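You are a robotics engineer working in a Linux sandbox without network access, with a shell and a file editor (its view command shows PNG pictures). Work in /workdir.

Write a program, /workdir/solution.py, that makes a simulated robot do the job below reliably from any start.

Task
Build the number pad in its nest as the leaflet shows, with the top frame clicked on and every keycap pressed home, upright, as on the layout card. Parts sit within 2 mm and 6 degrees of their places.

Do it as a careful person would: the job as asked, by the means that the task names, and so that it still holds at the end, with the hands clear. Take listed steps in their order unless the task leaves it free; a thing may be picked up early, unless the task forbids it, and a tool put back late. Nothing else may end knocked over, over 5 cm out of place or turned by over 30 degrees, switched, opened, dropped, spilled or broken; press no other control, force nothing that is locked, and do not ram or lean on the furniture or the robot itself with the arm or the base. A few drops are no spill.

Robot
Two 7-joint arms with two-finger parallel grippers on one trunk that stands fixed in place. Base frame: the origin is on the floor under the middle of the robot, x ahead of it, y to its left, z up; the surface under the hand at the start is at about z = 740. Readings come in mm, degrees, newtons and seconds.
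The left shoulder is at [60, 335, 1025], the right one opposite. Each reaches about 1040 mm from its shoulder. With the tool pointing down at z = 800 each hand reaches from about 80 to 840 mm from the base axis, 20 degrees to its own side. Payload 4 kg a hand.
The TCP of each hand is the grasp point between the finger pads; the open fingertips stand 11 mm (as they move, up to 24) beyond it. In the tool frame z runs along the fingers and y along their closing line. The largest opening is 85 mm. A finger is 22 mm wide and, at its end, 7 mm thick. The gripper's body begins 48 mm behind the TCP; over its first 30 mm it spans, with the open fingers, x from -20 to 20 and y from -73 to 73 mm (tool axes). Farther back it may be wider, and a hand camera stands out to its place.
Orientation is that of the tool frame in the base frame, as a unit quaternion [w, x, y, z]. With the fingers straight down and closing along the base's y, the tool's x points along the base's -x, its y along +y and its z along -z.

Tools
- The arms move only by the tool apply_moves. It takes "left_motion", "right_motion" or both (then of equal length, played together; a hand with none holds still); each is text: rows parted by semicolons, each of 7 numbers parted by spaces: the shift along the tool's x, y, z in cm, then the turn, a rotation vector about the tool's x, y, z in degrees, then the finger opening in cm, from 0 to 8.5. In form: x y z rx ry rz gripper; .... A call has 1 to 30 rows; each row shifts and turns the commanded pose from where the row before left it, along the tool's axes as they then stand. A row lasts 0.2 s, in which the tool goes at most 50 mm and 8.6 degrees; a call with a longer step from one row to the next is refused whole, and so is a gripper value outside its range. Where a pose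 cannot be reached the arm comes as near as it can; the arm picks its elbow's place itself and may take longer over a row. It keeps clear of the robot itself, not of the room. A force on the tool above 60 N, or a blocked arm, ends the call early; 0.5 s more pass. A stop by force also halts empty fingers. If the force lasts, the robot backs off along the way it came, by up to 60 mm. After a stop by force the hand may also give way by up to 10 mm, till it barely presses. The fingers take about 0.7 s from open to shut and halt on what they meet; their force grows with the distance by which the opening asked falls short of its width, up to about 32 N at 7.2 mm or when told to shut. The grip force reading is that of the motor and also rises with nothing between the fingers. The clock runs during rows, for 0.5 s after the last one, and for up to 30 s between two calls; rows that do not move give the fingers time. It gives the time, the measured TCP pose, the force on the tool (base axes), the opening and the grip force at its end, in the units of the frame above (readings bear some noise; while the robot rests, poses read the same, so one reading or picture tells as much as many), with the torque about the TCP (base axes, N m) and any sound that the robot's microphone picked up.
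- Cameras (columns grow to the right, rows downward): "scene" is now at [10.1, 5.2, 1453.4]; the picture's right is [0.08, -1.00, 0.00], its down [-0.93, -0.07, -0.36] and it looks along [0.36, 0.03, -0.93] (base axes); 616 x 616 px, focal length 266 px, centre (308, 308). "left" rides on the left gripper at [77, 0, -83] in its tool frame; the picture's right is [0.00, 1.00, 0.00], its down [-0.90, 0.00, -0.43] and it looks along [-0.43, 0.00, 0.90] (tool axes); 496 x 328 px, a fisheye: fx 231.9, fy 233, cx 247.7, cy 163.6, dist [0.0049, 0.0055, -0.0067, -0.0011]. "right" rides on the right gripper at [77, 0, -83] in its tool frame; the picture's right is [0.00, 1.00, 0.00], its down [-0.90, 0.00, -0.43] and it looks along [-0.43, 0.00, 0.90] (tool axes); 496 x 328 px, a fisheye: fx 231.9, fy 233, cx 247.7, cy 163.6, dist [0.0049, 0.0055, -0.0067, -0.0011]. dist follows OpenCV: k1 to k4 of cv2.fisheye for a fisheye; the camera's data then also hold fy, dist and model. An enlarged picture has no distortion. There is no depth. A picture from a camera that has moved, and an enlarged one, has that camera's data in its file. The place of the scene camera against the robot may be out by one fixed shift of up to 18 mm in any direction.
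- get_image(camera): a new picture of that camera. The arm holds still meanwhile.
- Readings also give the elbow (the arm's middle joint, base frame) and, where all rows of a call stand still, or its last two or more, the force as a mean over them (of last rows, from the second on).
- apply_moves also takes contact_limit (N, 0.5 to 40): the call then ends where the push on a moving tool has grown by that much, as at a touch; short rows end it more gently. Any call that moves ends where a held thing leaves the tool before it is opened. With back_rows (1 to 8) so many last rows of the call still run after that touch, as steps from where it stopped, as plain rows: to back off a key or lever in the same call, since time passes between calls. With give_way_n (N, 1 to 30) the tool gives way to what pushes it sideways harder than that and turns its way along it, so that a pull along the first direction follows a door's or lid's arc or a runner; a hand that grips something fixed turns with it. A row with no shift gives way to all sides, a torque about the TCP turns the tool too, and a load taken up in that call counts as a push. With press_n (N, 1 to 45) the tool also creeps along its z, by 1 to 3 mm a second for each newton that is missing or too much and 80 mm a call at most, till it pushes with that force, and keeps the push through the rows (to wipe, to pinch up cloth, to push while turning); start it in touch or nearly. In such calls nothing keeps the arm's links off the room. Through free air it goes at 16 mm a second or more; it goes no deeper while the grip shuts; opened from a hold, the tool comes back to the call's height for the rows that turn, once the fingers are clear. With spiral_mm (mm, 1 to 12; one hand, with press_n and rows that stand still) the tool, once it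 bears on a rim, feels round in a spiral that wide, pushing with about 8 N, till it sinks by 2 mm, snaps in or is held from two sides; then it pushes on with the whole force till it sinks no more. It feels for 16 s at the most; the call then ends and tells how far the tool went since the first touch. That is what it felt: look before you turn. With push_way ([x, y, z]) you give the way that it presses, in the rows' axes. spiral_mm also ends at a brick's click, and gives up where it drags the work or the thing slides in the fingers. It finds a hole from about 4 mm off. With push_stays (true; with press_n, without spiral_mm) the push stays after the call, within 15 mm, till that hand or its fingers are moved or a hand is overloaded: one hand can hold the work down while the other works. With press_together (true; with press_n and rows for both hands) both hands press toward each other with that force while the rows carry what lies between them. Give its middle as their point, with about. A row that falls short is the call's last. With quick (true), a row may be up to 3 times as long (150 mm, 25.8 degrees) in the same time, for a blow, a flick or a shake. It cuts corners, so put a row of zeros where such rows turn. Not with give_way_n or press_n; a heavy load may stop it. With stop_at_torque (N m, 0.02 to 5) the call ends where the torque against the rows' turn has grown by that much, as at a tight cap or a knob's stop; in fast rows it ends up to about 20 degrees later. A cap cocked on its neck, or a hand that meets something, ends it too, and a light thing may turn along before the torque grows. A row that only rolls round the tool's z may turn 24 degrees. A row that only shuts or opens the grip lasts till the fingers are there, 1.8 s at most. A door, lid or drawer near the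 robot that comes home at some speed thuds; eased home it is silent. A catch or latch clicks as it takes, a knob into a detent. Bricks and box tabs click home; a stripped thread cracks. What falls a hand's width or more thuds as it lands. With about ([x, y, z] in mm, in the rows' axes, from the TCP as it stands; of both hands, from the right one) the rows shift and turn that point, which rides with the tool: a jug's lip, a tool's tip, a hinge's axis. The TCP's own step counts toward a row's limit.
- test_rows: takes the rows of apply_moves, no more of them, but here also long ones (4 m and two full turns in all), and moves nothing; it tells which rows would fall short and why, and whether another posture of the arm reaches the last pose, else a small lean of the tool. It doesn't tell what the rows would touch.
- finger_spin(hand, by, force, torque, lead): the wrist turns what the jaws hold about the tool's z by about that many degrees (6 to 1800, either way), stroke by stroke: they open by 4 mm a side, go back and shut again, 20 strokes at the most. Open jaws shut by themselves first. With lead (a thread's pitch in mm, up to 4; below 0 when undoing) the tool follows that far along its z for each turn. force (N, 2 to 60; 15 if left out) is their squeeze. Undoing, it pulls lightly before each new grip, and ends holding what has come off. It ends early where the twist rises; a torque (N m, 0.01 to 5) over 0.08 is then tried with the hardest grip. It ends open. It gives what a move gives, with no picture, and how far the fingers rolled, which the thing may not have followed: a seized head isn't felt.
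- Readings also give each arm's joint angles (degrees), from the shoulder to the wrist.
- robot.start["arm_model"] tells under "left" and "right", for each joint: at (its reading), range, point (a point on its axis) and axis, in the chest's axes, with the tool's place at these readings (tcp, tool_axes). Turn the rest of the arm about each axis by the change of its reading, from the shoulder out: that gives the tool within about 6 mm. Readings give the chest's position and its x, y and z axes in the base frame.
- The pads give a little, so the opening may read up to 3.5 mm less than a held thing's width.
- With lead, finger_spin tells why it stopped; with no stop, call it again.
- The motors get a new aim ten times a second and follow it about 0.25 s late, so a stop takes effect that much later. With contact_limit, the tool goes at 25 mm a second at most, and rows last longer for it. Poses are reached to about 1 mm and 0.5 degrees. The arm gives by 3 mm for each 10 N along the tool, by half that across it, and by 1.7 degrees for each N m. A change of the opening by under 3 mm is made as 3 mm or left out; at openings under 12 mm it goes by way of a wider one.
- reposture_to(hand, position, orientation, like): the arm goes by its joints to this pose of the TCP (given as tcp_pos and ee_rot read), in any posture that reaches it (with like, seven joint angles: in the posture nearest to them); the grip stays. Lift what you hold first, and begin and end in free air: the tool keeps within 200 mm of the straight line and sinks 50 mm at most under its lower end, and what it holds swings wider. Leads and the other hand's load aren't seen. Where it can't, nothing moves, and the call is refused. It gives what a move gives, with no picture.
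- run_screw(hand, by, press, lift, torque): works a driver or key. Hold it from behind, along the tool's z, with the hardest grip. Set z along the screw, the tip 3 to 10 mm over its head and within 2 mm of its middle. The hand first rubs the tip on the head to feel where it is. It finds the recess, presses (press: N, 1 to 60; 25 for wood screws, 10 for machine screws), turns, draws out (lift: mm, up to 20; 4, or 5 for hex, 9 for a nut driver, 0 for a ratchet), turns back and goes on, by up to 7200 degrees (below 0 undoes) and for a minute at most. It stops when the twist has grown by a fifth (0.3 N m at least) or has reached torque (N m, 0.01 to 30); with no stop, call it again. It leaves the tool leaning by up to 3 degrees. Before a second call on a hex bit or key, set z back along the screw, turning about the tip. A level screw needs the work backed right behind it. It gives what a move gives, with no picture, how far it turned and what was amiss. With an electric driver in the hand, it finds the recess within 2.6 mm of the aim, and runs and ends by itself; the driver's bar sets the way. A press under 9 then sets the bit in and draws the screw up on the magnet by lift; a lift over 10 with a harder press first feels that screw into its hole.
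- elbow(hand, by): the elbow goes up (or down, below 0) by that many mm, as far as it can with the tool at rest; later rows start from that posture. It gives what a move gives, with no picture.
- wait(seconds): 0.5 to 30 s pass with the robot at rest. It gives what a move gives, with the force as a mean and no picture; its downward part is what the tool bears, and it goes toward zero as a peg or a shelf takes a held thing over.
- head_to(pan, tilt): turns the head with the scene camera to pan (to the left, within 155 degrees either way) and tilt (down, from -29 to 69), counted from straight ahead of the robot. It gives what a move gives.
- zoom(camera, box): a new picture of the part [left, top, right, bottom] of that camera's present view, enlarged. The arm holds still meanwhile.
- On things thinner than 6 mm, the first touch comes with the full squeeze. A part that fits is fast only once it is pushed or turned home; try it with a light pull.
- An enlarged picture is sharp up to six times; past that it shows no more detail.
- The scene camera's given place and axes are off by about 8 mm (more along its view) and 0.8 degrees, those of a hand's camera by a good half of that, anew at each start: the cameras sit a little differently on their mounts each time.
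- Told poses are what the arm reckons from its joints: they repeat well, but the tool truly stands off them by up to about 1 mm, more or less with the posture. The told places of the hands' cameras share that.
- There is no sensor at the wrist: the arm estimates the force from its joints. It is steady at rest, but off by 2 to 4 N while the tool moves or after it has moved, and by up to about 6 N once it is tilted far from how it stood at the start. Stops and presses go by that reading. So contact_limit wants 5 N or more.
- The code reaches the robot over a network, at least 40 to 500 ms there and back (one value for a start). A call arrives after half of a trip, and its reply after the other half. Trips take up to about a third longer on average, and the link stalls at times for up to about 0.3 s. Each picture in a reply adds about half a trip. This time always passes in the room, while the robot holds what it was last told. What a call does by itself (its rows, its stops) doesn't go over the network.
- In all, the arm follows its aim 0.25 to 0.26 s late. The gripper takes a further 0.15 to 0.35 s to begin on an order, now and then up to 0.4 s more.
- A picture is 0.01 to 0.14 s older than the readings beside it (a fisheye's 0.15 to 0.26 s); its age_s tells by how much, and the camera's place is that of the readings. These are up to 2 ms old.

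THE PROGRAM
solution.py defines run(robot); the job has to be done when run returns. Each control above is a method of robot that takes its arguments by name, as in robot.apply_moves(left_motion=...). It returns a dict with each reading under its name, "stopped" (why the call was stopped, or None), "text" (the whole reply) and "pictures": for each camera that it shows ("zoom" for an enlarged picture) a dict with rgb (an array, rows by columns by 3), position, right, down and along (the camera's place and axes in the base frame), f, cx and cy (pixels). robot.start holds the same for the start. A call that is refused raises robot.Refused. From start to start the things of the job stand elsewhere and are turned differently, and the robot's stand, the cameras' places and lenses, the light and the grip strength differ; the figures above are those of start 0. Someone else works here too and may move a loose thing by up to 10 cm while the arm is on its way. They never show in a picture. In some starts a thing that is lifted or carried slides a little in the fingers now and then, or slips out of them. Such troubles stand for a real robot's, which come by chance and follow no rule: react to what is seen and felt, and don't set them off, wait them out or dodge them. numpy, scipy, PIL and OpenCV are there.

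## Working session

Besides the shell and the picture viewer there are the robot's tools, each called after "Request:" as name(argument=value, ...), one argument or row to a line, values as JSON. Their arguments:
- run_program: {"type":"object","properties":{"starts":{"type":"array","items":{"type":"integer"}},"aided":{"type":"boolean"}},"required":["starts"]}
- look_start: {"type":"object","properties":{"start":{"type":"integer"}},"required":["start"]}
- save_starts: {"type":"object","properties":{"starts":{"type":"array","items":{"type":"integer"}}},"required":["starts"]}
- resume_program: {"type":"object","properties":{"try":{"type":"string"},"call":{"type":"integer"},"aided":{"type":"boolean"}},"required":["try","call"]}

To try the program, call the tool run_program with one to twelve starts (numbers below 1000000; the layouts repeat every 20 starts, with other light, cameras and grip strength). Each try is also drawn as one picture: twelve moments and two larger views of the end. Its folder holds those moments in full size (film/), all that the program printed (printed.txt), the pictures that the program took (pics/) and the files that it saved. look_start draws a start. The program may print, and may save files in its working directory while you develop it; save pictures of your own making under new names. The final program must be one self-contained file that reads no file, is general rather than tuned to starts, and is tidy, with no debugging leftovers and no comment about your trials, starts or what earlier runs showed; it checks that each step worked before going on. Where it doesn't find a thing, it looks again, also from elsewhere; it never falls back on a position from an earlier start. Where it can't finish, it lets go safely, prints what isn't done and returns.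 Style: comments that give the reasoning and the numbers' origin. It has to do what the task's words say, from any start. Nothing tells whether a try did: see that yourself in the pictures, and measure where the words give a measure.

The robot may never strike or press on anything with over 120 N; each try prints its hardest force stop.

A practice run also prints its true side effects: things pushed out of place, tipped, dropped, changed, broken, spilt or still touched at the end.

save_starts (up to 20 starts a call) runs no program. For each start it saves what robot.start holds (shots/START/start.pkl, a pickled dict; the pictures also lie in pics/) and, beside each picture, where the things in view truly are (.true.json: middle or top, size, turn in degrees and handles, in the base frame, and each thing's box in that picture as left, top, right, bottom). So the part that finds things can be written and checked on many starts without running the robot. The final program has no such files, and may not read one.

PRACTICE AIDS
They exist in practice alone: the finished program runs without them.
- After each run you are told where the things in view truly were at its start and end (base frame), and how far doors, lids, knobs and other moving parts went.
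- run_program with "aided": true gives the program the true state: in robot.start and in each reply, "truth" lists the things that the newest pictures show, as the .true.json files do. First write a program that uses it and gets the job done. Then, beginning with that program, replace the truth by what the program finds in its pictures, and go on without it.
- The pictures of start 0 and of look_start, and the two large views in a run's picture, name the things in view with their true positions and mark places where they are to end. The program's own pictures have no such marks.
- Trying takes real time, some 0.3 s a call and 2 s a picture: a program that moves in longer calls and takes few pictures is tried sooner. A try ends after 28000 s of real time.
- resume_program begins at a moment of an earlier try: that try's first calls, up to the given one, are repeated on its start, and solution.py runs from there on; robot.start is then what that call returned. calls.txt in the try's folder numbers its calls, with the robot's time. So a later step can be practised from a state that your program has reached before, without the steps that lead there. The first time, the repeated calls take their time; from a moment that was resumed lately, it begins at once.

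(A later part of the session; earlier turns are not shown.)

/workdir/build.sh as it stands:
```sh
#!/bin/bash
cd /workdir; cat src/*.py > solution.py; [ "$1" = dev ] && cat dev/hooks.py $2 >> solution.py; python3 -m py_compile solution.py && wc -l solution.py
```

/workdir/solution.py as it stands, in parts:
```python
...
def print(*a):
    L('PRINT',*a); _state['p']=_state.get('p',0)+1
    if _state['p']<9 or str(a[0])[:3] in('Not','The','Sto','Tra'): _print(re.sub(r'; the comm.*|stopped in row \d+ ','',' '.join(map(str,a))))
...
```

```bash
cd /workdir && cat src/60_mat.py; sed -n 1,400p src/70_job.py
```

```text
# ----------------------------------------------------------------------- mat

class Mat:
    """A plan of the work mat from one scene picture: how far it reaches, where it is bare,
    and what has changed since the `first` plan."""

    HALF, STEP = 600, 4.0

    def __init__(self, picture, nest, first=None):
        self.centre, self.first = nest[:3, 3], first or self
        grid = picture.grid(pose(self.centre), self.HALF, self.STEP)
        self.rgb = sample(cv2.GaussianBlur(picture.rgb, (0, 0), 1.2), grid)
        self.changes = (np.abs(np.log((self.rgb + 25) / (self.first.rgb + 25))).max(2) > 0.15).astype(np.uint8)
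        ticks = np.arange(-self.HALF, self.HALF + 1, self.STEP)
        self.points = self.centre[:2] + np.stack(np.meshgrid(ticks, ticks, indexing='ij'), -1)
        # Round the nest the mat's colour is the commonest. Its sheen shifts red more than blue
        # against green; shadows keep its hue, but so does the far darker floor.
        near = np.abs(ticks) < 180
        colour = np.log(self.rgb + 5) @ [[1, 0, 0], [-1, 1, -1], [0, 0, 1]]
        bare = (np.abs(colour - np.median(colour[near][:, near], (0, 1))) < [0.3, 0.7, 0.17]).all(2).astype(np.uint8)
        _, patches, stats, _ = cv2.connectedComponentsWithStats(cv2.morphologyEx(bare, cv2.MORPH_OPEN, np.ones((3, 3))))
        bare = (patches == 1 + stats[1:, cv2.CC_STAT_AREA].argmax()).astype(np.uint8)
        # Closing by 44 mm wipes out the keycaps, which are tracked one by one.
        bare = cv2.morphologyEx(bare, cv2.MORPH_CLOSE, cv2.getStructuringElement(cv2.MORPH_ELLIPSE, (11, 11)))
        outline = max(cv2.findContours(bare, cv2.RETR_EXTERNAL, cv2.CHAIN_APPROX_SIMPLE)[0], key=cv2.contourArea)
        self.area = cv2.fillPoly(np.zeros_like(bare), [outline], 1)
        self.room = self.STEP * cv2.distanceTransform(np.pad(bare, 1), cv2.DIST_L2, 5)[1:-1, 1:-1]
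        # What cuts into the mat behind the nest is the leaflet and the layout card.
        cards = cv2.dilate(1 - self.area, np.ones((3, 3))) * np.outer(ticks > 80, np.abs(ticks) < 400)
        self.cards = self.STEP * cv2.distanceTransform(cards, cv2.DIST_L2, 5)

    def cell(self, point):
        cell = np.round((point[:2] - self.centre[:2] + self.HALF) / self.STEP).astype(int)
        return tuple(np.clip(cell, 0, len(self.area) - 1))

    def holds(self, point):
        """Whether the point lies on the mat or on something that lies on it. The cards stand outside."""
        return bool(self.area[self.cell(point)])

    def room_at(self, point):
        """Distance to the mat's edge or to the nearest thing larger than a keycap."""
        return self.room[self.cell(point)]

    def depth_in_cards(self, point):
        """How far the point lies behind a card's face, which leans back by 28 degrees."""
        return self.cards[self.cell(point - [0.5 * (point[2] - self.centre[2]), 0, 0])]

    def changed_at(self, point):
        """Whether anything has changed within 20 mm, by which a raised thing shifts in the plan."""
        i, j = self.cell(point)
        return self.changes[max(i - 5, 0):i + 6, max(j - 5, 0):j + 6].sum() > 5

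    def newcomers(self):
        """Offsets from the nest of cap-sized changes beyond the mat, nearest first."""
        _, _, stats, middles = cv2.connectedComponentsWithStats(self.changes * (1 - self.area))
        offsets = [self.STEP * middle[::-1] - self.HALF for (_, _, width, height, area), middle in zip(stats, middles)
                   if area > 8 and max(width, height) < 14]
        return sorted(offsets, key=np.linalg.norm)

    def room_among(self, caps):
        """The room in each cell, with these caps counted too."""
        return np.min([self.room] + [np.linalg.norm(self.points - cap.middle[:2], axis=2) - 10 for cap in caps], 0)

    def free_spot(self, caps, near):
        """A bare place with room for a leaning hand."""
        merit = np.minimum(self.room_among(caps), 55) - 0.04 * np.linalg.norm(self.points - near, axis=2)
        return self.points[np.unravel_index(merit.argmax(), merit.shape)]

    def edge_at(self, y):
        """The x of the mat's near edge, which is the table's."""
        column = self.cell(np.array([0, y]))[1]
        return np.median(self.points[self.area[:, column - 10:column + 11].argmax(0), 0, 0]) - self.STEP / 2

    def ways_out(self, start, caps):
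        """Poses at the near edge to push a layer to from `start`, the best first."""
        room, (x, y, z), ends = self.room_among(caps), start[:3, 3], []
        # It follows two fingers on any way within 20 degrees of its length. It should end square
        # to the edge and stand 21 mm over it.
        for bearing in np.clip(yaw_of(start) + np.arange(-20, 21, 4), -60, 60):
            goal = y - (x - self.edge_at(y)) * np.tan(np.radians(bearing))
            ends.append(flat(self.edge_at(goal) + 26, goal, z, bearing - np.clip(bearing, -20, 20)))

        def cost(end):
            way = np.linspace(start[:2, 3], end[:2, 3] + (20, 0), 30)
            crowding = np.mean([max(0, 45 - room[self.cell(point)]) ** 2 for point in way])
            return crowding + 20 * abs(yaw_of(end)) + 0.1 * abs(end[1, 3] - y)

        return sorted(ends, key=cost)


# ----------------------------------------------------------------------- job

# A cap squirts out of a grip under 2.5 mm deep. At this depth its stem is 2.5 mm into the hole
# when the fingertips reach the seated caps.
CAP_GRIP_DEPTH = 4.0
DOUBTFUL, CLEAR = 0.5, 0.68      # scores above which a cap's pose is likely, and sure
# Widths between the pads: an upright cap near its top, any cap across its skirt, its stem,
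# and the most for a cap that lies anyhow.
NEAR_TOP, SKIRT, STEM, ANYHOW = 16.2, 17.9, 7.9, 24.0

# Where the gripper's body begins, and the camera's housing, in the tool's frame.
HAND_CORNERS = np.vstack([rectangle(40, 132, -48), rectangle(40, 40, -70, 77)])

# A way to take a keycap: the fingertips' frame, the width between them, and by how many degrees
# to turn it up before it is set down at the free spot. With None for that, it goes to its hole.
Grasp = namedtuple('Grasp', 'tips width turn_up')
# A planned grasp: the arm, the tool's pose at the grip, the width, and the cap's pose when let go.
Transfer = namedtuple('Transfer', 'arm grasp width release')


class Job:

    def __init__(self, robot):
        self.robot = robot
        self.arms = [Arm(robot, 'left'), Arm(robot, 'right')]
        self.scene = Camera(robot, 'scene', robot.start['pictures']['scene'])
        self.nest = self.mat = self.spot = None
        self.loose = []          # loose keycaps as last seen
        self.snags = []          # transfers that have failed since the last good grip
        self.phantoms = []       # places where a closer look has shown an unclear cap to be none
        self.brought = None      # the key that was last carried toward its hole
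        self.pushes = 0          # how often a fallen layer has been pushed
        self.done = []           # names of the layers and keys that are in place

    def use(self, arm):
        """Only one arm is over the work at a time."""
        for other in self.arms:
            if other is not arm:
                other.park()
        return arm

    def clear_hands(self):
        self.use(None)

    def overview(self, point, radius):
        self.clear_hands()
        return self.scene.look(point, radius)

    def scene_views(self, offsets, radius):
        """Places at these offsets from the nest, each with its picture by the scene camera."""
        for x, y in offsets:
            place = self.nest[:3, 3] + [x, y, 0]
            yield place, self.overview(place, radius)

    def hand_views(self, offsets, radius, yaws=(0,)):
        """The same by a hand camera, from high enough to take the place in and to clear the cards."""
        for (x, y), yaw in product(offsets, yaws):
            place = self.nest[:3, 3] + [x, y, 0]
            arm = self.arms[int(place[1] < 0)]
            hover = flat(*place, arm.sign * yaw) @ pose((-radius / 3, 0, 40 + radius)) @ DOWN
            if self.use(arm).effort([hover]) < np.inf:
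                arm.travel(hover, grip=85, still=2)
                yield place, arm.look(place, radius)

    def attempt(self, what, step, tries):
        """Repeat `step` till it reports success, letting go and backing off after each mishap."""
        for _ in range(tries):
            try:
                if step():
                    return
            except Mishap as mishap:
                print('%s: %s' % (what, mishap))
                self.let_go()
        raise Mishap('gave up on ' + what)

    def let_go(self):
        for arm in self.arms:
            if arm.holding:
                # Whatever may still be between the fingers is set down first.
                arm.lower(raised(arm.tool, arm.table + tip_reach(arm.opening) + 2 - arm.tool[2, 3]))
                arm.set_grip(arm.opening + 10)
            arm.rise()

    # The nest

    def find_nest(self):
        """Place the nest by the scene camera, good to some 30 mm; turn the head if it doesn't show."""
        for pan in (None, 0, 35, -35):
            if pan is not None:
                self.robot.head_to(pan=pan, tilt=58)
                self.scene = Camera(self.robot, 'scene', self.robot.get_image(camera='scene')['pictures']['scene'])
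            middle = flat(480, 0, TABLE_Z)
            picture = self.overview(middle[:3, 3], 380)
            score, self.nest = search(picture, NEST, [middle @ flat(0, 0, 0, a) for a in range(-90, 90, 4)], 300, 3)[0]
            if score > 0.55:
                return True
        return False

    def calibrate(self, arm):
        """Measure the hand camera's misplacement and the nest's pose together.

        The misplacement turns with the hand while the nest doesn't, so three views tell them
        apart, all but their heights. A touch on the case's floor settles those.
        """
        views, nest = [], self.nest
        for yaw in (0, 90, 180):
            self.use(arm).travel(flat(*nest[:2, 3], TABLE_Z + 120, arm.sign * yaw) @ pose((15, 0, 0)) @ DOWN,
                                 grip=85, still=2)
            picture = arm.look(nest[:3, 3], 130)
            guesses = [search(picture, NEST, [nest @ flat(0, 0, dz, a) for a in (-4, -2, 0, 2, 4)], 45, 1.5)[0]
                       for dz in (-12, -6, 0, 6, 12)]
            seen, agreement = fit(picture, NEST, max(guesses, key=lambda guess: guess[0])[1],
                                  [10, 10, 10, 2, 2, 3], (5, 2, 1, 0.6))
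            if agreement < 0.7:
                raise Mishap('the nest is not clear in the hand camera')
            # The gold contacts mark the keypad's top.
            seen = max((seen @ flat(0, 0, 0, a) for a in (0, 180)),
                       key=lambda T: search(picture, CONTACTS, [T], 2, 0.4)[0][0])
            views.append((arm.tool, arm.tool @ np.linalg.inv(arm.tool @ arm.camera.error) @ seen))
            arm.camera.error, nest = self.solve_views(views, TABLE_Z)
        floor = tool_at(flat(*nest[:2, 3], TABLE_Z + FLOOR, arm.sign * 90), 0)
        arm.go(raised(floor, 25), grip=0)
        if not arm.move(raised(floor, -25), row_mm=3, contact_limit=6):
            raise Mishap('the floor of the case was not felt')
        arm.camera.error, arm.nest = self.solve_views(views, arm.tool[2, 3] - tip_reach(0) - FLOOR)
        self.nest = arm.nest
        arm.rise()
        return True

    @staticmethod
    def solve_views(views, table):
        """The camera's error and the nest's pose that make (tool, nest as seen) pairs agree."""
        corners, first = rectangle(140, 120, PLATE), views[0][1]

        def nest(x):
            return flat(*first[:2, 3] + x[6:8], table, yaw_of(first) + x[8])

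        def misses(x):
            seen = [apply(tool @ nudge(x[:6]) @ np.linalg.inv(tool) @ T, corners) for tool, T in views]
            # Told poses are good to about 0.7 mm, the camera's place to 5 mm and 0.5 degrees.
            return np.r_[np.ravel(seen - apply(nest(x), corners)) / 0.7, x[:6] / [5, 5, 5, 0.5, 0.5, 0.5]]

        x = least_squares(misses, np.zeros(9)).x
        return nudge(x[:6]), nest(x)

    def calibrate_scene(self):
        """Set the scene camera right by the nest that the hands have measured."""
        picture = self.overview(self.nest[:3, 3], 130)
        seen = search(picture, NEST, [self.nest @ flat(0, 0, 0, a) for a in (-2, 0, 2)], 45, 2)[0][1]
        seen, agreement = fit(picture, NEST, seen, [30, 30, 20, 0.6, 0.6, 2], (8, 4, 2, 1.5, 1))
        if agreement < 0.7:
            raise Mishap('the nest is not clear in the scene camera')
        self.scene.error = self.nest @ np.linalg.inv(seen) @ self.scene.error
        return True

    # The three layers

    @staticmethod
    def fit_layer(picture, layer, *how):
        """As `fit`. The two sheets have one outline, so the colour of the face has to agree too."""
        T, agreement = fit(picture, layer.shape, *how)
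        face = picture.grid(T, 25, 2)
        face = picture.shows(layer.colour, face)[sample(picture.clear, face) > 0] if layer.colour else [1]
        return T, agreement * (np.sum(face) > 0.3 * len(face))

    def best_account(self, picture, layer, guesses, count):
        """The best (pose, agreement) that comes of the `count` likeliest guesses."""
        return max((self.fit_layer(picture, layer, T, [3, 3, 3, 5, 5, 3], (4, 2, 1, 0.6))
                    for _, T in search(picture, layer.shape, guesses, 26, 1.2)[:count]), key=itemgetter(1))

    def true_way(self, picture, layer, account):
        """A grid of holes or dots also fits a row off, or turned. With the tilt known, the true way stands out."""
        turned = [account[0] @ flat(0, 0, 0, quarter) for quarter in (0, 90, 180, 270)]
        other = self.best_account(picture, layer, turned, 3)
        return other if other[1] > account[1] + 0.03 else account

    def measure_layer(self, picture, layer, near, table):
        """The best (pose, agreement) close to the pose `near`, however the layer may lie."""
        pixel, accounts = picture.project(near[:3, 3]), []
        for rests in LAYER_RESTS:
            guesses = [flat(*picture.onto(pixel, table + level), yaw_of(near) + a) @ nudge([0, 0, 0, roll, pitch, 0])
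                       for level, roll, pitch in rests for a in [*range(-12, 13, 4), *range(168, 193, 4)]]
            account = self.best_account(picture, layer, guesses, 1 + len(rests) // 20)
            accounts.append(self.true_way(picture, layer, account))
            if accounts[-1][1] > 0.85:
                break
        return max(accounts, key=itemgetter(1))

    def layer_hints(self, picture, layer, place):
        """Rough (pose, agreement) pairs from the whole picture: first with the layer flat, then leaning each way."""
        for roll, pitch in ((0, 0), (24, 0), (-24, 0), (0, 18), (0, -18)):
            guesses = [flat(*place[:2], place[2] + PEDESTAL, yaw) @ nudge([0, 0, 0, roll, pitch, 0])
                       for yaw in range(0, 360, 4)]
            found = search(picture, layer.shape, guesses, 180, 1.5)
            # The other sheet may match better, so the best few different places are tried.
            for k, (_, T) in enumerate(found[:12]):
                if all(apart(T, other) > 20 for _, other in found[:k]):
                    yield self.fit_layer(picture, layer, T, [5, 5, 6, 8, 5, 4], (5, 2.5, 1.5))

    def find_layer(self, layer):
        """Look on the left, where the parts rest stands, then in the nest, then farther round."""
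        tiles = [(-30, 260), (0, 0), (-200, 260), (-200, 0), (0, -260)]
        for views in (self.scene_views(tiles, 210), self.hand_views(tiles, 170)):
            hints = []
            for place, picture in views:
                for T, agreement in self.layer_hints(picture, layer, place):
                    if agreement > 0.8:
                        return self.true_way(picture, layer, (T, agreement))[0]
                    hints.append((T, agreement, picture))
            accounts = [self.measure_layer(picture, layer, T, self.nest[2, 3])
                        for T, _, picture in sorted(hints, key=itemgetter(1))[-3:]]
            T, agreement = max(accounts, key=itemgetter(1), default=(None, 0))
            if agreement > 0.6:
                return T
        raise Mishap('not found')

    def view_layer(self, arm, layer, near):
        T, agreement = self.measure_layer(arm.look(near[:3, 3], 75), layer, near, arm.table)
        if agreement < 0.55:
            raise Mishap('not where it was')
        return T

    def layer_grasps(self, arm, layer, T, half_turn):
        """Tool poses in this arm's reach that take the layer by its long sides, the best first."""
        tips = (T if tilt_of(T) > 4 else flat(*T[:3, 3], yaw_of(T))) @ pose((0, 0, layer.tips[0]))
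        inside, way = T[0, 3] - self.mat.edge_at(T[1, 3]), np.sign(T[0, 0])
        # Leaning outward, the hand gets nearer to the robot; it then grips with the fingers' corners.
        lean = nudge([0, 0, 0, 0, way * 30, 0]) @ pose((-way * 9, 0, 0))
        if apart(T, arm.nest) < 10:
            # The case's walls leave gaps for the fingers in the middle.
            _, y, z = apply(np.linalg.inv(arm.nest), tips[:3, 3])
            places = [arm.nest @ pose((0, y, max(z, layer.seat + 0.5)))]
        elif inside < 34 and layer is not TOP_FRAME:
            # It stands over the table's edge. The corners fit between that and the robot's stand, 20 mm at the least.
            places = [tips @ pose((-way * (inside + 8), 0, 0)) @ lean]
        else:
            # What it leans on is under its higher end, so the fingers try toward the lower one first.
            places = [tips @ pose((x, 0, 0)) for x in (-np.clip(60 * tips[2, 0], -20, 20), 25, -25)]
            places = [place @ how for how in (np.eye(4), lean) for place in places if place[2, 3] > arm.table - 1.5]
        grasps = (tool_at(place @ flat(0, 0, 0, half_turn), layer.width) for place in places)
        return list(islice((grasp for grasp in grasps if arm.effort([arm.above(grasp), grasp]) < np.inf), 3))

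    @staticmethod
    def layer_hover(arm, layer, T, half_turn):
        """Over the layer, but 290 mm from the shoulder at the least: the elbow folds no further."""
        way = (T[:3, 3] - arm.shoulder) * [1, 1, 0]
        place = T[:3, 3] + way * max(0, 290 / np.linalg.norm(way) - 1)
        return arm.above(tool_at(flat(*place, yaw_of(T) + half_turn), layer.width))

    def hand_for(self, layer, T):
        """The arm, and the half turn of its hand, that bring the layer from T to the case most easily."""
        efforts = {}
        for arm, half_turn in product(self.arms, (0, 180)):
            poses = [self.layer_hover(arm, layer, T, half_turn)]
            for grasp in self.layer_grasps(arm, layer, T, half_turn)[:1]:
                poses += [grasp, arm.above(grasp), raised(arm.nest, PINS + 10) @ np.linalg.inv(T) @ grasp]
            # A hand that can only look at it comes last.
            efforts[arm, half_turn] = arm.effort(poses) + 1000 * (len(poses) == 1)
        if min(efforts.values()) == np.inf:
            raise Mishap('out of reach')
        return min(efforts, key=efforts.get)

    def lay(self, layer):
        """One attempt to bring a layer from wherever it lies into the case."""
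        T, misses = self.find_layer(layer), 0
        arm, half_turn = self.hand_for(layer, T)
        for _ in range(6):
            self.use(arm).travel(self.layer_hover(arm, layer, T, half_turn), grip=layer.width + 12, still=2)
            expected, T = T, self.view_layer(arm, layer, T)
            if abs(wrap(yaw_of(T) - yaw_of(expected))) > 45:
                arm, half_turn = self.hand_for(layer, T)
                continue
            # In the case no corner stands more than 2.5 mm off; one on a wall or pin is 6 mm up.
            off = apply(np.linalg.inv(raised(arm.nest, layer.seat)) @ T, layer.body) - layer.body
            if np.abs(off).max() < 3:
                return layer is not TOP_FRAME or self.press(arm, pose((0, 0, FRAME_TOP)), (32, 42))
            grasps = self.layer_grasps(arm, layer, T, half_turn)[misses:]
            if not grasps:
                self.push_layer(layer, T)
                break
            if self.pick_layer(arm, layer, grasps[0]):
                self.place_layer(arm, layer, np.linalg.inv(arm.tool) @ T)
                T, misses = raised(arm.nest, layer.seat), 0
            else:
                misses += 1
        return False

    @staticmethod
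    def pick_layer(arm, layer, grasp):
        """Returns False if the fingers can't get low enough beside it."""
        highest = grasp[2, 3] + layer.tips[1] - layer.tips[0]
        arm.travel(grasp @ pose((0, 0, -14)))
        arm.lower(grasp, row_mm=4)
        # At times the rubber sheet squashes instead of bearing the grip. A new grip mostly
        # mends that; else 3 mm more give the 2 N that are enough to carry it.
        for more in (0, 0, 0, 3):
            if arm.tool[2, 3] < highest:
                arm.set_grip(layer.width - layer.squeeze - more, holding=True, still=3)
            # The tips swing down as they close. If they meet something then, they lift the hand.
            if arm.tool[2, 3] >= highest or arm.opening > layer.width + 2:
                break
            if more or arm.opening > layer.width - 1:
                return True
            arm.set_grip(layer.width + 12)
        arm.set_grip(layer.width + 12)
        arm.move(arm.aim @ pose((0, 0, -14)))
        arm.rise()
        return False

    def place_layer(self, arm, layer, held):
        # It is carried low, just over the pins and the other parts, so that a slip does little.
        hover = raised(arm.nest, PINS + 10) @ np.linalg.inv(held)
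        arm.go(raised(arm.aim, max(0, hover[2, 3] - arm.aim[2, 3])), row_mm=15)
        for _ in range(3):
            arm.go(hover, still=2)
            if not arm.squeezes:
                print('the %s: it is not in the fingers' % layer.name)
                break
            picture = arm.look(arm.nest[:3, 3] + [0, 0, PINS], 85)
            expected = arm.tool @ held
            guesses = [expected @ nudge([0, 0, 0, 0, pitch, 0]) for pitch in (0, -5, 5)]
            T, agreement = self.fit_layer(picture, layer, search(picture, layer.shape, guesses, 10, 0.8)[0][1],
                                          [4, 3, 3, 2, 6, 3], (3, 1.5, 0.8, 0.6), expected, arm.tool[:3, :3])
            # A squashed sheet is narrower than its model, so its pose at the grip has to do.
            if agreement > 0.65 and arm.opening > layer.width - 1:
                held = np.linalg.inv(arm.tool) @ T
            picture.hide(apply(arm.tool @ held, layer.body * [1.04, 1.06, 1]))
            nest = self.refit_nest(arm, picture, NEST)
            arm.go(raised(nest, PINS + 2) @ np.linalg.inv(held), still=1)
            # Down till the fingertips are all but on the floor, or the frame on the walls.
            # Fingers that hold it off its middle miss the gaps and end on the walls.
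            goal = raised(nest, layer.seat + 1) @ np.linalg.inv(held)
            tips = apply(np.linalg.inv(nest) @ goal, rectangle(22, 0, tip_reach(layer.width)))
            goal = raised(goal, max(0, (FLOOR if abs(tips[:, 0].mean()) < 4 else RIM) + 0.5 - tips[:, 2].min()))
            if arm.lower(goal, row_mm=2) < 2.5:
                break
        arm.set_grip(layer.width + 9)
        arm.rise()

    def push_layer(self, layer, T):
        """Push a fallen layer lengthwise toward the table's near edge, where the fingers can get under it."""
        if not self.loose:
            self.survey()
        start, half = flat(*T[:2, 3], self.nest[2, 3], wrap(yaw_of(T), 180)), layer.body[:, 0].max()
        leans = apply(T, layer.body[:4])[:, 2].max() > start[2, 3] + 4
        # What it leans on is under its higher side, so the fingers keep to the lower one.
        # Every other time they take its very edge, in case something stands in their way.
        opening, aside = (6, (7, 22)[self.pushes % 2] * np.sign(T[:3, 2] @ start[:3, 1])) if leans else (30, 0)
        # The tips go 4 mm under its far end, but stay over the pedestals if it does: the parts rest is loose.
        far_end = apply(T, np.sign(T[0, 0]) * np.array([half, aside, 0]))[2] - start[2, 3]
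        depth, stroke = (max(far_end - 4, PEDESTAL + 1.5), 25) if far_end > PEDESTAL + 2 else (max(far_end - 4, -2), 60)
        if leans:
            stroke = np.clip(T[0, 3] - self.mat.edge_at(T[1, 3]) - 30, 0, stroke)
            ends = [start @ pose((-share * stroke, 0, 0)) for share in (1, 0.5)]
        else:
            ends = self.mat.ways_out(start, self.loose)
        for end, arm, half_turn in product(ends, self.arms, (0, 180)):
            # The fingers' sides push, 11 mm from their middle; they come down 6 mm behind its far end.
            first, last = (tool_at(at @ flat(half + 11 + gap, aside, 0, half_turn), opening)
                           for at, gap in ((start, 6), (end, 0)))
            if (arm.effort([arm.above(first), first, last]) < np.inf
                    and (leans or self.layer_grasps(arm, layer, end, half_turn))):
                break
        else:
            raise Mishap('out of reach')
        way = np.linspace(first[:3, 3], apply(end, (-25, 0, 0)), 30)
        for cap in self.loose:
            if cap.tilt is not None and min(cap.distance(point) for point in way) < 42:
                self.move_aside(cap)
                return
        self.pushes += 1
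        self.use(arm).travel(arm.above(first), grip=opening)
        arm.go(raised(first, 36))
        height = depth + arm.lower(raised(first, depth), row_mm=4)
        if height > 1.5 and leans:
            # Bearing down here might drag the loose parts rest along.
            arm.move(raised(last, height + 1), row_mm=5, contact_limit=10)
        else:
            if height > 1.5:
                # With no room behind it, it is drawn by its face; it follows part of the way.
                face = pose(-35 * start[:3, 0]) @ first
                arm.move(raised(face, height + 1), row_mm=5, contact_limit=10)
                arm.lower(face)
            # The tips have to bear on the mat to catch an edge of 1 mm.
            arm.move(last, row_mm=5, press_n=4, contact_limit=20)
        arm.move(pose((4, 0, 4)) @ arm.aim)
        arm.rise()

    @staticmethod
    def refit_nest(arm, picture, shape):
        """The nest as reckoned in this posture, which may differ from others by a millimetre."""
        nest, agreement = fit(picture, shape, arm.nest, [1.0, 1.0, 0.3, 0.15, 0.15, 0.4], (1.8, 0.9, 0.5))
        return nest if agreement > 0.4 else arm.nest

    def press(self, arm, place, forces):
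        """Press with shut fingers on that place of the nest; returns whether a snap was heard."""
        top = arm.nest @ place
        yaw = yaw_of(top) + 90 * round((yaw_of(arm.tool @ DOWN) - yaw_of(top)) / 90)
```

```bash
cd /workdir && sed -n 401,841p src/70_job.py
```

```text
        start = tool_at(flat(*top[:3, 3], yaw), 0)
        if arm.grip > 0:
            arm.set_grip(0)
        for force in forces:
            arm.go(raised(start, 4))
            before = len(arm.heard)
            arm.move(still=10, press_n=force)
            snapped = 'snap' in arm.heard[before:]
            arm.move(raised(start, 20))
            if snapped:
                break
        arm.rise()
        return snapped

    # Finding the keycaps

    def seated(self):
        return tuple(name for name in KEYS if name in self.done)

    def on_pad(self, point):
        return (np.abs(apply(np.linalg.inv(self.nest), point))[:2] < [53, 34]).all()

    def cap_at(self, picture, table, tint, pixel):
        """What the blob at this pixel is as a cap, judged by what it would lie on."""
        if self.on_pad(picture.onto(pixel, table + FRAME_TOP + 10)):
            cap = identify_cap(picture, tint, pixel, table + FRAME_TOP, 6)
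        elif self.mat.room_at(picture.onto(pixel, table + 10)) > 8:
            cap = identify_cap(picture, tint, pixel, table, 0)
            return cap if cap.score > DOUBTFUL else cap._replace(name=None, tilt=None)
        else:
            cap = identify_cap(picture, tint, pixel, table + 6, 6)
            # The lowest level but the table, in a hole of the carrier, is 4 mm up.
            if cap.level < table + 2:
                cap = identify_cap(picture, tint, pixel, table, 0)
        return cap if cap.score > CLEAR else cap._replace(name=None, tilt=None)

    def caps_in(self, picture, nest, place, radius, tints=tuple(INK_TINTS)):
        """The loose caps round that place, best first."""
        keys = [apply(self.seat(np.eye(4), name), CAP_BODY * [1.15, 1.15, 1]) for name in self.seated()]
        for corners in BOLT_TABS + keys:
            picture.hide(apply(nest, corners))
        caps, table = [], nest[2, 3]
        for tint in tints:
            for pixel, strength in blobs(picture, np.r_[place[:2], table], radius, tint):
                # The cards beyond the mat show drawings of caps, and the nest has glints; those never change.
                point = picture.onto(pixel, table + 10)
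                on_mat, changed = self.mat.holds(point), self.mat.changed_at(point)
                if on_mat or changed:
                    cap = self.cap_at(picture, table, tint, pixel)
                    if cap.tilt is not None or on_mat and strength > 0.45 and (changed or self.mat.room_at(point) > 14):
                        caps.append(cap)
        return distinct(cap for cap in caps if cap.score > CLEAR or all(cap.distance(p) > 20 for p in self.phantoms))

    def note(self, caps):
        """Take newly seen caps into the list of loose ones, in place of older accounts."""
        self.loose = caps + [old for old in self.loose if not any(old.rivals(cap) for cap in caps)]

    def forget(self, cap):
        self.loose = [other for other in self.loose if other.distance(cap.middle) > 14]

    def candidate(self, name):
        """The cap to move next for that key: one in the way on the pad, its own, or else a
        tipped one of its colour, which shows no name."""
        def failures(cap):
            return sum(cap.distance(snag.grasp[:3, 3]) < 20 for snag in self.snags)

        caps = [cap for cap in self.loose if cap.name or failures(cap) < 6]
        choice = ([cap for cap in caps if self.on_pad(cap.middle)] or [cap for cap in caps if cap.name == name]
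                  or [cap for cap in caps if not cap.name and cap.tint == CAP_TINTS[name]])
        return max(choice, key=lambda cap: cap.score - 0.1 * failures(cap), default=None)

    def survey(self):
        """Look for the caps that aren't in yet: on the mat tile by tile, beyond it where something
        has changed, and then with the hands, which see behind things."""
        wanted = [name for name in KEYS if name not in self.done]
        self.mat = Mat(self.overview(self.nest[:3, 3], Mat.HALF), self.nest, self.mat and self.mat.first)
        tiles = [(x, y) for y in (110, -130, -370) for x in (-110, 110)]
        stages = [(self.scene_views(tiles, 130), 170), (self.scene_views([(-110, 350), (110, 350)], 130), 170),
                  (self.scene_views(self.mat.newcomers()[:5], 130), 40),
                  (self.hand_views([(0, 0)], 90, (0, 90, 180)), 90), (self.hand_views(tiles, 150), 150)]
        self.loose = []
        for views, radius in stages:
            for place, picture in views:
                self.loose = distinct(self.loose + self.caps_in(picture, self.nest, place, radius))
                if set(wanted) <= {cap.name for cap in self.loose}:
                    return True
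            # Enough of each colour, and the next one among them?
            enough = Counter(cap.tint for cap in self.loose) >= Counter(CAP_TINTS[name] for name in wanted)
            if enough and self.candidate(wanted[0]):
                break
        return True

    def view_cap(self, arm, cap):
        """The cap at that place as the hand camera shows it."""
        self.forget(cap)
        seen = self.caps_in(arm.look(cap.middle, 52), arm.nest, cap.middle, 48, (cap.tint,))
        seen = [other for other in seen if other.distance(cap.middle) < 28]
        if not seen:
            if cap.score < CLEAR:
                self.phantoms.append(cap.middle)
            raise Mishap('not where it was')
        self.note(seen)
        return min(seen, key=lambda other: other.distance(cap.middle))

    # Moving the keycaps

    def grasps(self, cap):
        """Lists of ways to take this cap, the better lists first."""
        yaw = np.degrees(np.arctan2(-cap.pose[0, 1], cap.pose[1, 1]))
        quarters = (0, 90, 180, 270)

        def grasps(height, yaws, width, turn_up=0, leans=(0,)):
            # A finger is wider than a cap. Set off its middle, it passes what the cap lies against.
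            middle = (*cap.middle[:2], cap.level + height)
            return [Grasp(flat(*middle, yaw + a) @ nudge([aside, 0, 0, 0, lean, 0]), width, turn_up)
                    for aside, a, lean in product((0, -5, 5) if turn_up == 0 else (0,), yaws, leans)]

        # When all else fails it is taken deep and carried to the free spot, to drop into some rest.
        anyhow = grasps(5, range(0, 360, 45), ANYHOW)
        if cap.tilt is None:
            return [anyhow]
        if cap.tilt == UPRIGHT:
            # The shallow grip for the hole needs a sure level, which only the table gives.
            # Beyond the upright hand's reach the hand leans, and brings the cap nearer first.
            sure = cap.name and cap.level < self.nest[2, 3] + 2 and TOP_FRAME.name in self.done
            return [grasps(CAP_HEIGHT - CAP_GRIP_DEPTH, quarters, NEAR_TOP, None) if sure else [],
                    *(grasps(11.5, quarters, NEAR_TOP + 0.5, 0, {-lean, lean}) for lean in (0, 12, 24)), anyhow]
        # A tipped cap is taken across the axis it tips about, just above the carrier's height, and
        # set down one resting pose further up. That leans the hand by 48 degrees, camera uppermost.
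        # Where that can't be done, the cap is first brought to the free spot as it lies.
        at_spot = self.spot is not None and cap.distance(self.spot) < 15
        if cap.tilt != ON_TOP:
            return [grasps(11.5, [180], SKIRT, LEANING if cap.tilt == LEANING else ON_SIDE - LEANING),
                    [] if at_spot else grasps(11.5, (0, 180), SKIRT, 0, (0, -15, 15)), anyhow]
        # From its top onto its side takes another 30 degrees at the grip, and so the free spot's room.
        return [grasps(7.5, quarters, SKIRT, 78, [-30]) if at_spot else grasps(12, quarters, STEM), [], anyhow]

    def risk(self, cap, arm, grasp, width):
        """What speaks against this grasp, in rows: things close by, and its own earlier failure."""
        outer = self.clear_of(width) / 2 + 4
        pads = apply(grasp, [(x, y, tip_reach(width)) for x in (-8, 8) for y in (-outer, outer)])
        cost = 6 * cap.distance(pads.mean(0)) + sum(2 * max(0, 8 - self.mat.room_at(pad)) for pad in pads)
        # The case is the one wall that a cap may lie against.
        fingers = apply(np.linalg.inv(self.nest) @ grasp, [(x, y, tip_reach(width)) for x in (-11, 0, 11)
                                                           for y in (-outer - 7, 4 - outer, outer - 4, outer + 7)])
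        cost += 200 * max(0, (FRAME[4] + [1, 1, FRAME_TOP - 9] - np.abs(fingers)).min(1).max())
        others = [other.middle for other in self.loose if not other.rivals(cap)]
        others += [apply(self.seat(self.nest, name), CAP_MIDDLE) for name in self.seated()]
        for other in others:
            cost += sum(10 * max(0, 18 - np.linalg.norm((other - pad)[:2])) for pad in pads if pad[2] < other[2] + 8)
        hand = apply(grasp, HAND_CORNERS)
        cost += 40 * max(self.mat.depth_in_cards(corner) for corner in [*pads, *hand])
        cost += sum(max(0, 30 - self.mat.room_at(corner)) for corner in hand if corner[2] < self.nest[2, 3] + 60)
        for snag in self.snags:
            if apart(snag.grasp, grasp) < 20:
                cost += 100 * (snag.arm is arm) + 100 * (abs(snag.grasp[:3, 1] @ grasp[:3, 1]) > 0.9)
        return cost

    @staticmethod
    def clear_of(width):
        """The opening that leaves some 6 mm of play on each side of a cap."""
        return max(30, width + 12)

    def free_spot(self, arm, cap):
        """A bare place to set this cap down. It stays the same as long as it is free."""
        others = [other for other in self.loose if not other.rivals(cap)]
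        if (self.spot is None or self.mat.room_at(self.spot) < 35
                or any(other.distance(self.spot) < 45 for other in others)):
            # Both arms work best some 450 mm straight ahead. The layers' way is kept clear till they are in.
            near = (450, 0) if TOP_FRAME.name in self.done else self.nest[:2, 3] - (0, 200)
            self.spot = self.mat.free_spot(others, near)
        return np.r_[self.spot, arm.table]

    def releases(self, arm, cap, grasp):
        """Poses in which this arm might let the cap go at the free spot."""
        spot = self.free_spot(arm, cap)
        # Turning up happens about the closing line, with the hand leaning back toward its shoulder.
        way = spot - arm.shoulder
        for aside in (0, -45, 45):
            yaw = np.degrees(np.arctan2(way[1], way[0])) + aside + (180 if grasp.turn_up else 0)
            change = turn('z', yaw) @ turn('y', grasp.turn_up) @ turn('z', -yaw_of(grasp.tips))
            yield resting(spot, change @ cap.pose[:3, :3])

    def plan(self, cap):
        """The cheapest way to move this cap on."""
        best, cheapest = None, np.inf
        for rank, grasps in enumerate(self.grasps(cap)):
            for arm, way in product(self.arms, grasps):
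                grasp = tool_at(way.tips, way.width)
                cost = 250 * rank + self.risk(cap, arm, grasp, way.width)
                if cost >= cheapest or cost + arm.effort([arm.above(grasp), grasp]) >= cheapest:
                    continue
                for release in [None] if way.turn_up is None else self.releases(arm, cap, way):
                    goal = self.seat(arm.nest, cap.name) if release is None else release
                    end = goal @ np.linalg.inv(cap.pose) @ grasp
                    total = cost + arm.effort([arm.above(grasp), grasp, arm.above(grasp), arm.above(end), end])
                    if total < cheapest:
                        best, cheapest = Transfer(arm, grasp, way.width, release), total
        if best is None:
            for arm in self.arms:
                arm.reset_posture()
            raise Mishap('out of reach')
        return best

    @contextmanager
    def trying(self, transfer):
        """After a mishap the transfer counts against itself, and no cap's place is trusted."""
        try:
            yield
        except Mishap:
            self.snags.append(transfer)
            self.loose = []
            raise

    def approach(self, cap):
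        """Hover over the cap till the plan made from there holds; returns the cap and the plan."""
        transfer = self.plan(cap)
        for look in range(4):
            with self.trying(transfer):
                arm = self.use(transfer.arm)
                arm.travel(arm.above(transfer.grasp), grip=self.clear_of(transfer.width), still=2)
                cap = self.view_cap(arm, cap)
            if cap.score < CLEAR and look == 0:
                # Glare can wipe out a legend; from another side it shows.
                self.snags.append(transfer)
            transfer = self.plan(cap)
            miss = np.abs(step_of(np.linalg.inv(arm.tool) @ arm.above(transfer.grasp)))
            if transfer.arm is arm and miss[:3].max() < 12 and miss[3:].max() < 20:
                break
        return cap, transfer

    def pick_cap(self, cap, transfer):
        """Returns the cap's pose in the tool's frame."""
        arm = self.use(transfer.arm)
        arm.travel(raised(transfer.grasp, 18), grip=self.clear_of(transfer.width))
        short = arm.lower(transfer.grasp, row_mm=4)
        # A cap that lies anyhow is taken as deep as the things round it allow.
        if short > (11 if transfer.width == ANYHOW else 2):
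            raise Mishap('the fingers met something')
        if short > 2:
            arm.move(raised(arm.aim, 0.7))
        self.forget(cap)
        self.grip_cap(arm, transfer.width)
        held = np.linalg.inv(arm.tool) @ cap.pose
        held[1, 3] -= apply(held, CAP_MIDDLE)[1]      # the fingers centre it
        self.check_held(arm)
        arm.rise(row_mm=15)
        self.check_held(arm)
        return held

    @staticmethod
    def grip_cap(arm, width):
        """Some 8 N, from 2 mm short of its width. Out of a hard grip the tapered cap shoots far if it slips."""
        for opening in np.arange(width - 2, 4, -3.1):
            arm.set_grip(opening)
            if arm.squeezes:
                arm.holding = True
                break

    @staticmethod
    def check_held(arm):
        if not arm.squeezes:
            arm.holding = False
            raise Mishap('it is not in the fingers')

    def set_down(self, arm, cap, release, held):
        goal = raised(release, 0.3) @ np.linalg.inv(held)
        arm.travel(raised(goal, 10))
        self.check_held(arm)
        arm.lower(goal, row_mm=2)
        arm.set_grip(self.clear_of(arm.opening))
        arm.rise(row_mm=15)
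        expected = cap._replace(pose=release)
        arm.travel(arm.above(tool_at(flat(*expected.middle, yaw_of(arm.tool @ DOWN)), 16)), still=2)
        self.view_cap(arm, expected)

    def move_aside(self, cap):
        cap, transfer = self.approach(cap)
        with self.trying(transfer):
            self.set_down(transfer.arm, cap, transfer.release, self.pick_cap(cap, transfer))

    def comb_keys(self, tint):
        """A cap that lies on the seated keys doesn't show against them: feel for it, row by row."""
        arm = self.use(self.arms[int(self.nest[1, 3] < 0)])
        for name in self.seated()[::3]:
            row = arm.nest @ pose((HOLES[name][0], 0, KEY_TOP))
            grasp = tool_at(raised(row, 2.5), ANYHOW)
            arm.travel(raised(grasp, 16), grip=80)
            arm.lower(grasp, row_mm=4)
            self.grip_cap(arm, ANYHOW)
            if arm.holding:
                cap = Cap(None, tint, None, resting(row[:3, 3], row[:3, :3]), 0.0)
                release = resting(self.free_spot(arm, cap), row[:3, :3])
                self.set_down(arm, cap, release, np.linalg.inv(arm.tool) @ cap.pose)
                return True
        return False

    # The keys

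    @staticmethod
    def seat(nest, name):
        return nest @ pose((*HOLES[name], KEY_TOP))

    def fit_key(self, name):
        """One step toward getting this key in: put it in, or else turn or move a cap."""
        # A cap that slipped over its hole may well have dropped into it.
        brought, self.brought = self.brought, None
        if brought == name and self.in_holes([name]):
            return self.press_key(name)
        if not self.candidate(name):
            self.survey()
        if not self.candidate(name):
            self.phantoms = []
            if not self.comb_keys(CAP_TINTS[name]):
                raise Mishap('not found')
            return False
        cap, transfer = self.approach(self.candidate(name))
        arm, release = transfer.arm, transfer.release
        if release is None and cap.name != name:
            return False
        with self.trying(transfer):
            held = self.pick_cap(cap, transfer)
            self.snags = []
            if release is None:
                self.brought = name
                held = self.insert(arm, name, held)
                self.brought = None
                if held is None:
                    if not self.in_holes([name]):
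                        raise Mishap('not in its hole')
                    return self.press_key(name)
                # It is held too deep or askew: set it down for a new grip.
                release = resting(self.free_spot(arm, cap), self.nest[:3, :3])
            self.set_down(arm, cap, release, held)
        return False

    def insert(self, arm, name, held):
        """Start the stem in its hole and let go; the cap drops the rest of the way.

        If it doesn't enter, the fingers keep it, and its pose in them is returned.
        """
        shape = cap_shape(CAP_TINTS[name], name)
        entry = FRAME_TOP + CAP_HEIGHT - KEY_TOP      # height over its seat at which the stem enters
        # The camera judges least well toward itself, so the later tries feel that way.
        for aside in (0, 0.9, -0.9):
            arm.travel(raised(self.seat(arm.nest, name), entry + 8) @ np.linalg.inv(held), still=2)
            self.check_held(arm)
            expected = arm.tool @ held
            picture = arm.look(expected[:3, 3] - [0, 0, 8], 52)
            # Between the pads it can slide, and swing about the closing line.
            guesses = [arm.tool @ nudge([0, 0, 0, 0, pitch, 0]) @ held for pitch in (0, -7, 7, -14, 14)]
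            guesses = [pose(expected[:3, 3], guess[:3, :3]) for guess in guesses]
            T, agreement = fit(picture, shape, search(picture, shape, guesses, 6, 0.3)[0][1],
                               [3, 1, 1, 1.5, 6, 2], (1.0, 0.5, 0.4), expected, arm.tool[:3, :3])
            if agreement < 0.4:
                break
            held = np.linalg.inv(arm.tool) @ T
            picture.hide(apply(T, CAP_CORNERS * [1.1, 1.1, 1]))
            nest = self.refit_nest(arm, picture, pad_shape(self.seated()))
            seated = self.seat(nest, name) @ np.linalg.inv(held) @ pose((aside, 0, 0))
            # The height over `seated` at which the fingertips are level with the neighbouring keys.
            level = nest[2, 3] + KEY_TOP - apply(seated, rectangle(20, 20, tip_reach(NEAR_TOP)))[:, 2].min()
            if level > entry - 1.3:
                break
            arm.go(raised(seated, entry + 2), still=1)
            # Down till the stem is well in or the fingertips rest on the keys; a stop above both is the rim.
            if arm.lower(raised(seated, 2), row_mm=1.2) + 2 < (entry + max(level, 3)) / 2:
                self.check_held(arm)
                arm.move(raised(arm.aim, 0.7))
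                arm.set_grip(25)
                arm.move(raised(arm.aim, 14), row_mm=8)
                return None
        return held

    def hand_over_pad(self, place, grip, turned=0):
        """Bring the nearer hand's fingertips to that place of the nest, square to the pad."""
        arm = self.use(min(self.arms, key=lambda arm: apart(arm.tool, self.nest)))
        yaw = wrap(yaw_of(arm.tool @ DOWN) - yaw_of(arm.nest) + turned - arm.sign * 135) + arm.sign * 135
        arm.travel(tool_at(arm.nest @ flat(*place, 90 * round(yaw / 90)), grip), grip=grip, still=2)
        return arm

    def in_holes(self, names, turned=0):
        """Which of these keys show their legend upright at their seat. A cap that stands on the
        frame is 6 mm higher, which shifts its legend by 3 mm in the slanted view."""
        middle = np.mean([HOLES[name] for name in names], 0)
        # Shut fingers, ready to press, leave one key in view; open ones leave all.
        height, grip, radius = (30, 0, 37) if len(names) == 1 else (55, 85, 62)
        arm = self.hand_over_pad((*middle, KEY_TOP + height), grip, turned)
        picture = arm.look(apply(arm.nest, (*middle, KEY_TOP)), radius)
        return {name for name in names if legend_match(picture, self.seat(arm.nest, name), name, 1.75) > 0.75}

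    def press_key(self, name):
        """Press a key home; it snaps at about 10 N."""
        arm = min(self.arms, key=lambda arm: apart(arm.tool, self.nest))
        if not self.press(arm, pose((*HOLES[name], KEY_TOP)), (16, 28)):
            print('key %s: pressed with 28 N, but no snap was heard' % name)
        return True

    def inspect(self):
        """Strike from the list of things done each key that isn't seen in its place."""
        if any('pop' in arm.heard for arm in self.arms):
            # Some key has come loose again, by too little to see.
            for name in self.in_holes(KEYS):
                self.press(self.hand_over_pad((*HOLES[name], KEY_TOP + 20), 0), pose((*HOLES[name], KEY_TOP)), (16,))
        seen = self.in_holes(KEYS)
        if len(seen) < len(KEYS):
            seen |= self.in_holes(KEYS, turned=90)
        self.done = [name for name in self.done if name in seen or name not in KEYS]
        return True

    # The whole

    def build(self):
        self.attempt('the nest', self.find_nest, 1)
        for arm in reversed(self.arms):
            self.attempt('the %s camera' % arm.side, partial(self.calibrate, arm), 3)
        self.attempt('the scene camera', self.calibrate_scene, 3)
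        self.attempt('the keycaps', self.survey, 3)
        for layer in LAYERS:
            self.attempt('the ' + layer.name, partial(self.lay, layer), 24)
            self.done.append(layer.name)
        for _ in range(3):
            for name in KEYS:
                if name not in self.done:
                    # Turning up takes as many as four steps for each tipped cap.
                    self.attempt('key ' + name, partial(self.fit_key, name), 24)
                    self.done.append(name)
            self.attempt('the last look', self.inspect, 3)
            if set(KEYS) <= set(self.done):
                return


def run(robot):
    job = Job(robot)
    for step in (job.build, job.let_go, job.clear_hands):
        try:
            step()
        except (Mishap, robot.Refused) as problem:
            print('Stopped:', problem)
    missing = [name for name in [layer.name for layer in LAYERS] + KEYS if name not in job.done]
    print('Not done: ' + ', '.join(missing) if missing else 'The number pad is built.')
```

```bash
cd /workdir && ./build.sh && (python3 -m pyflakes solution.py 2>&1 | head; python3 - <<'E'
import ast,re,collections
s=open('solution.py').read()
t=ast.parse(s)
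names=collections.Counter(re.findall(r'[A-Za-z_][A-Za-z_0-9]*',s))
defs=set()
for n in ast.walk(t):
    if isinstance(n,(ast.FunctionDef,ast.ClassDef)): defs.add(n.name)
    if isinstance(n,ast.Name) and isinstance(n.ctx,ast.Store): defs.add(n.id)
    if isinstance(n,ast.alias): defs.add((n.asname or n.name))
    if isinstance(n,ast.Attribute) and isinstance(n.ctx,ast.Store): defs.add(n.attr)
    if isinstance(n,ast.arg): defs.add(n.arg)
print([d for d in defs if names[d]<2])
E
grep -n -i -E "start [0-9]|run [0-9]|trial|earlier run|debug|todo|open\(|pickle|truth" solution.py; tail -15 solution.py)
```

```text
1697 solution.py
python3.13: No module named pyflakes
['run']
                    self.done.append(name)
            self.attempt('the last look', self.inspect, 3)
            if set(KEYS) <= set(self.done):
                return


def run(robot):
    job = Job(robot)
    for step in (job.build, job.let_go, job.clear_hands):
        try:
            step()
        except (Mishap, robot.Refused) as problem:
            print('Stopped:', problem)
    missing = [name for name in [layer.name for layer in LAYERS] + KEYS if name not in job.done]
    print('Not done: ' + ', '.join(missing) if missing else 'The number pad is built.')
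```

```bash
cd /workdir && cp solution.py dev/final_039.py && md5sum solution.py
```

```text
483df12450e82ed1bc25ef4b721db8fc  solution.py
```

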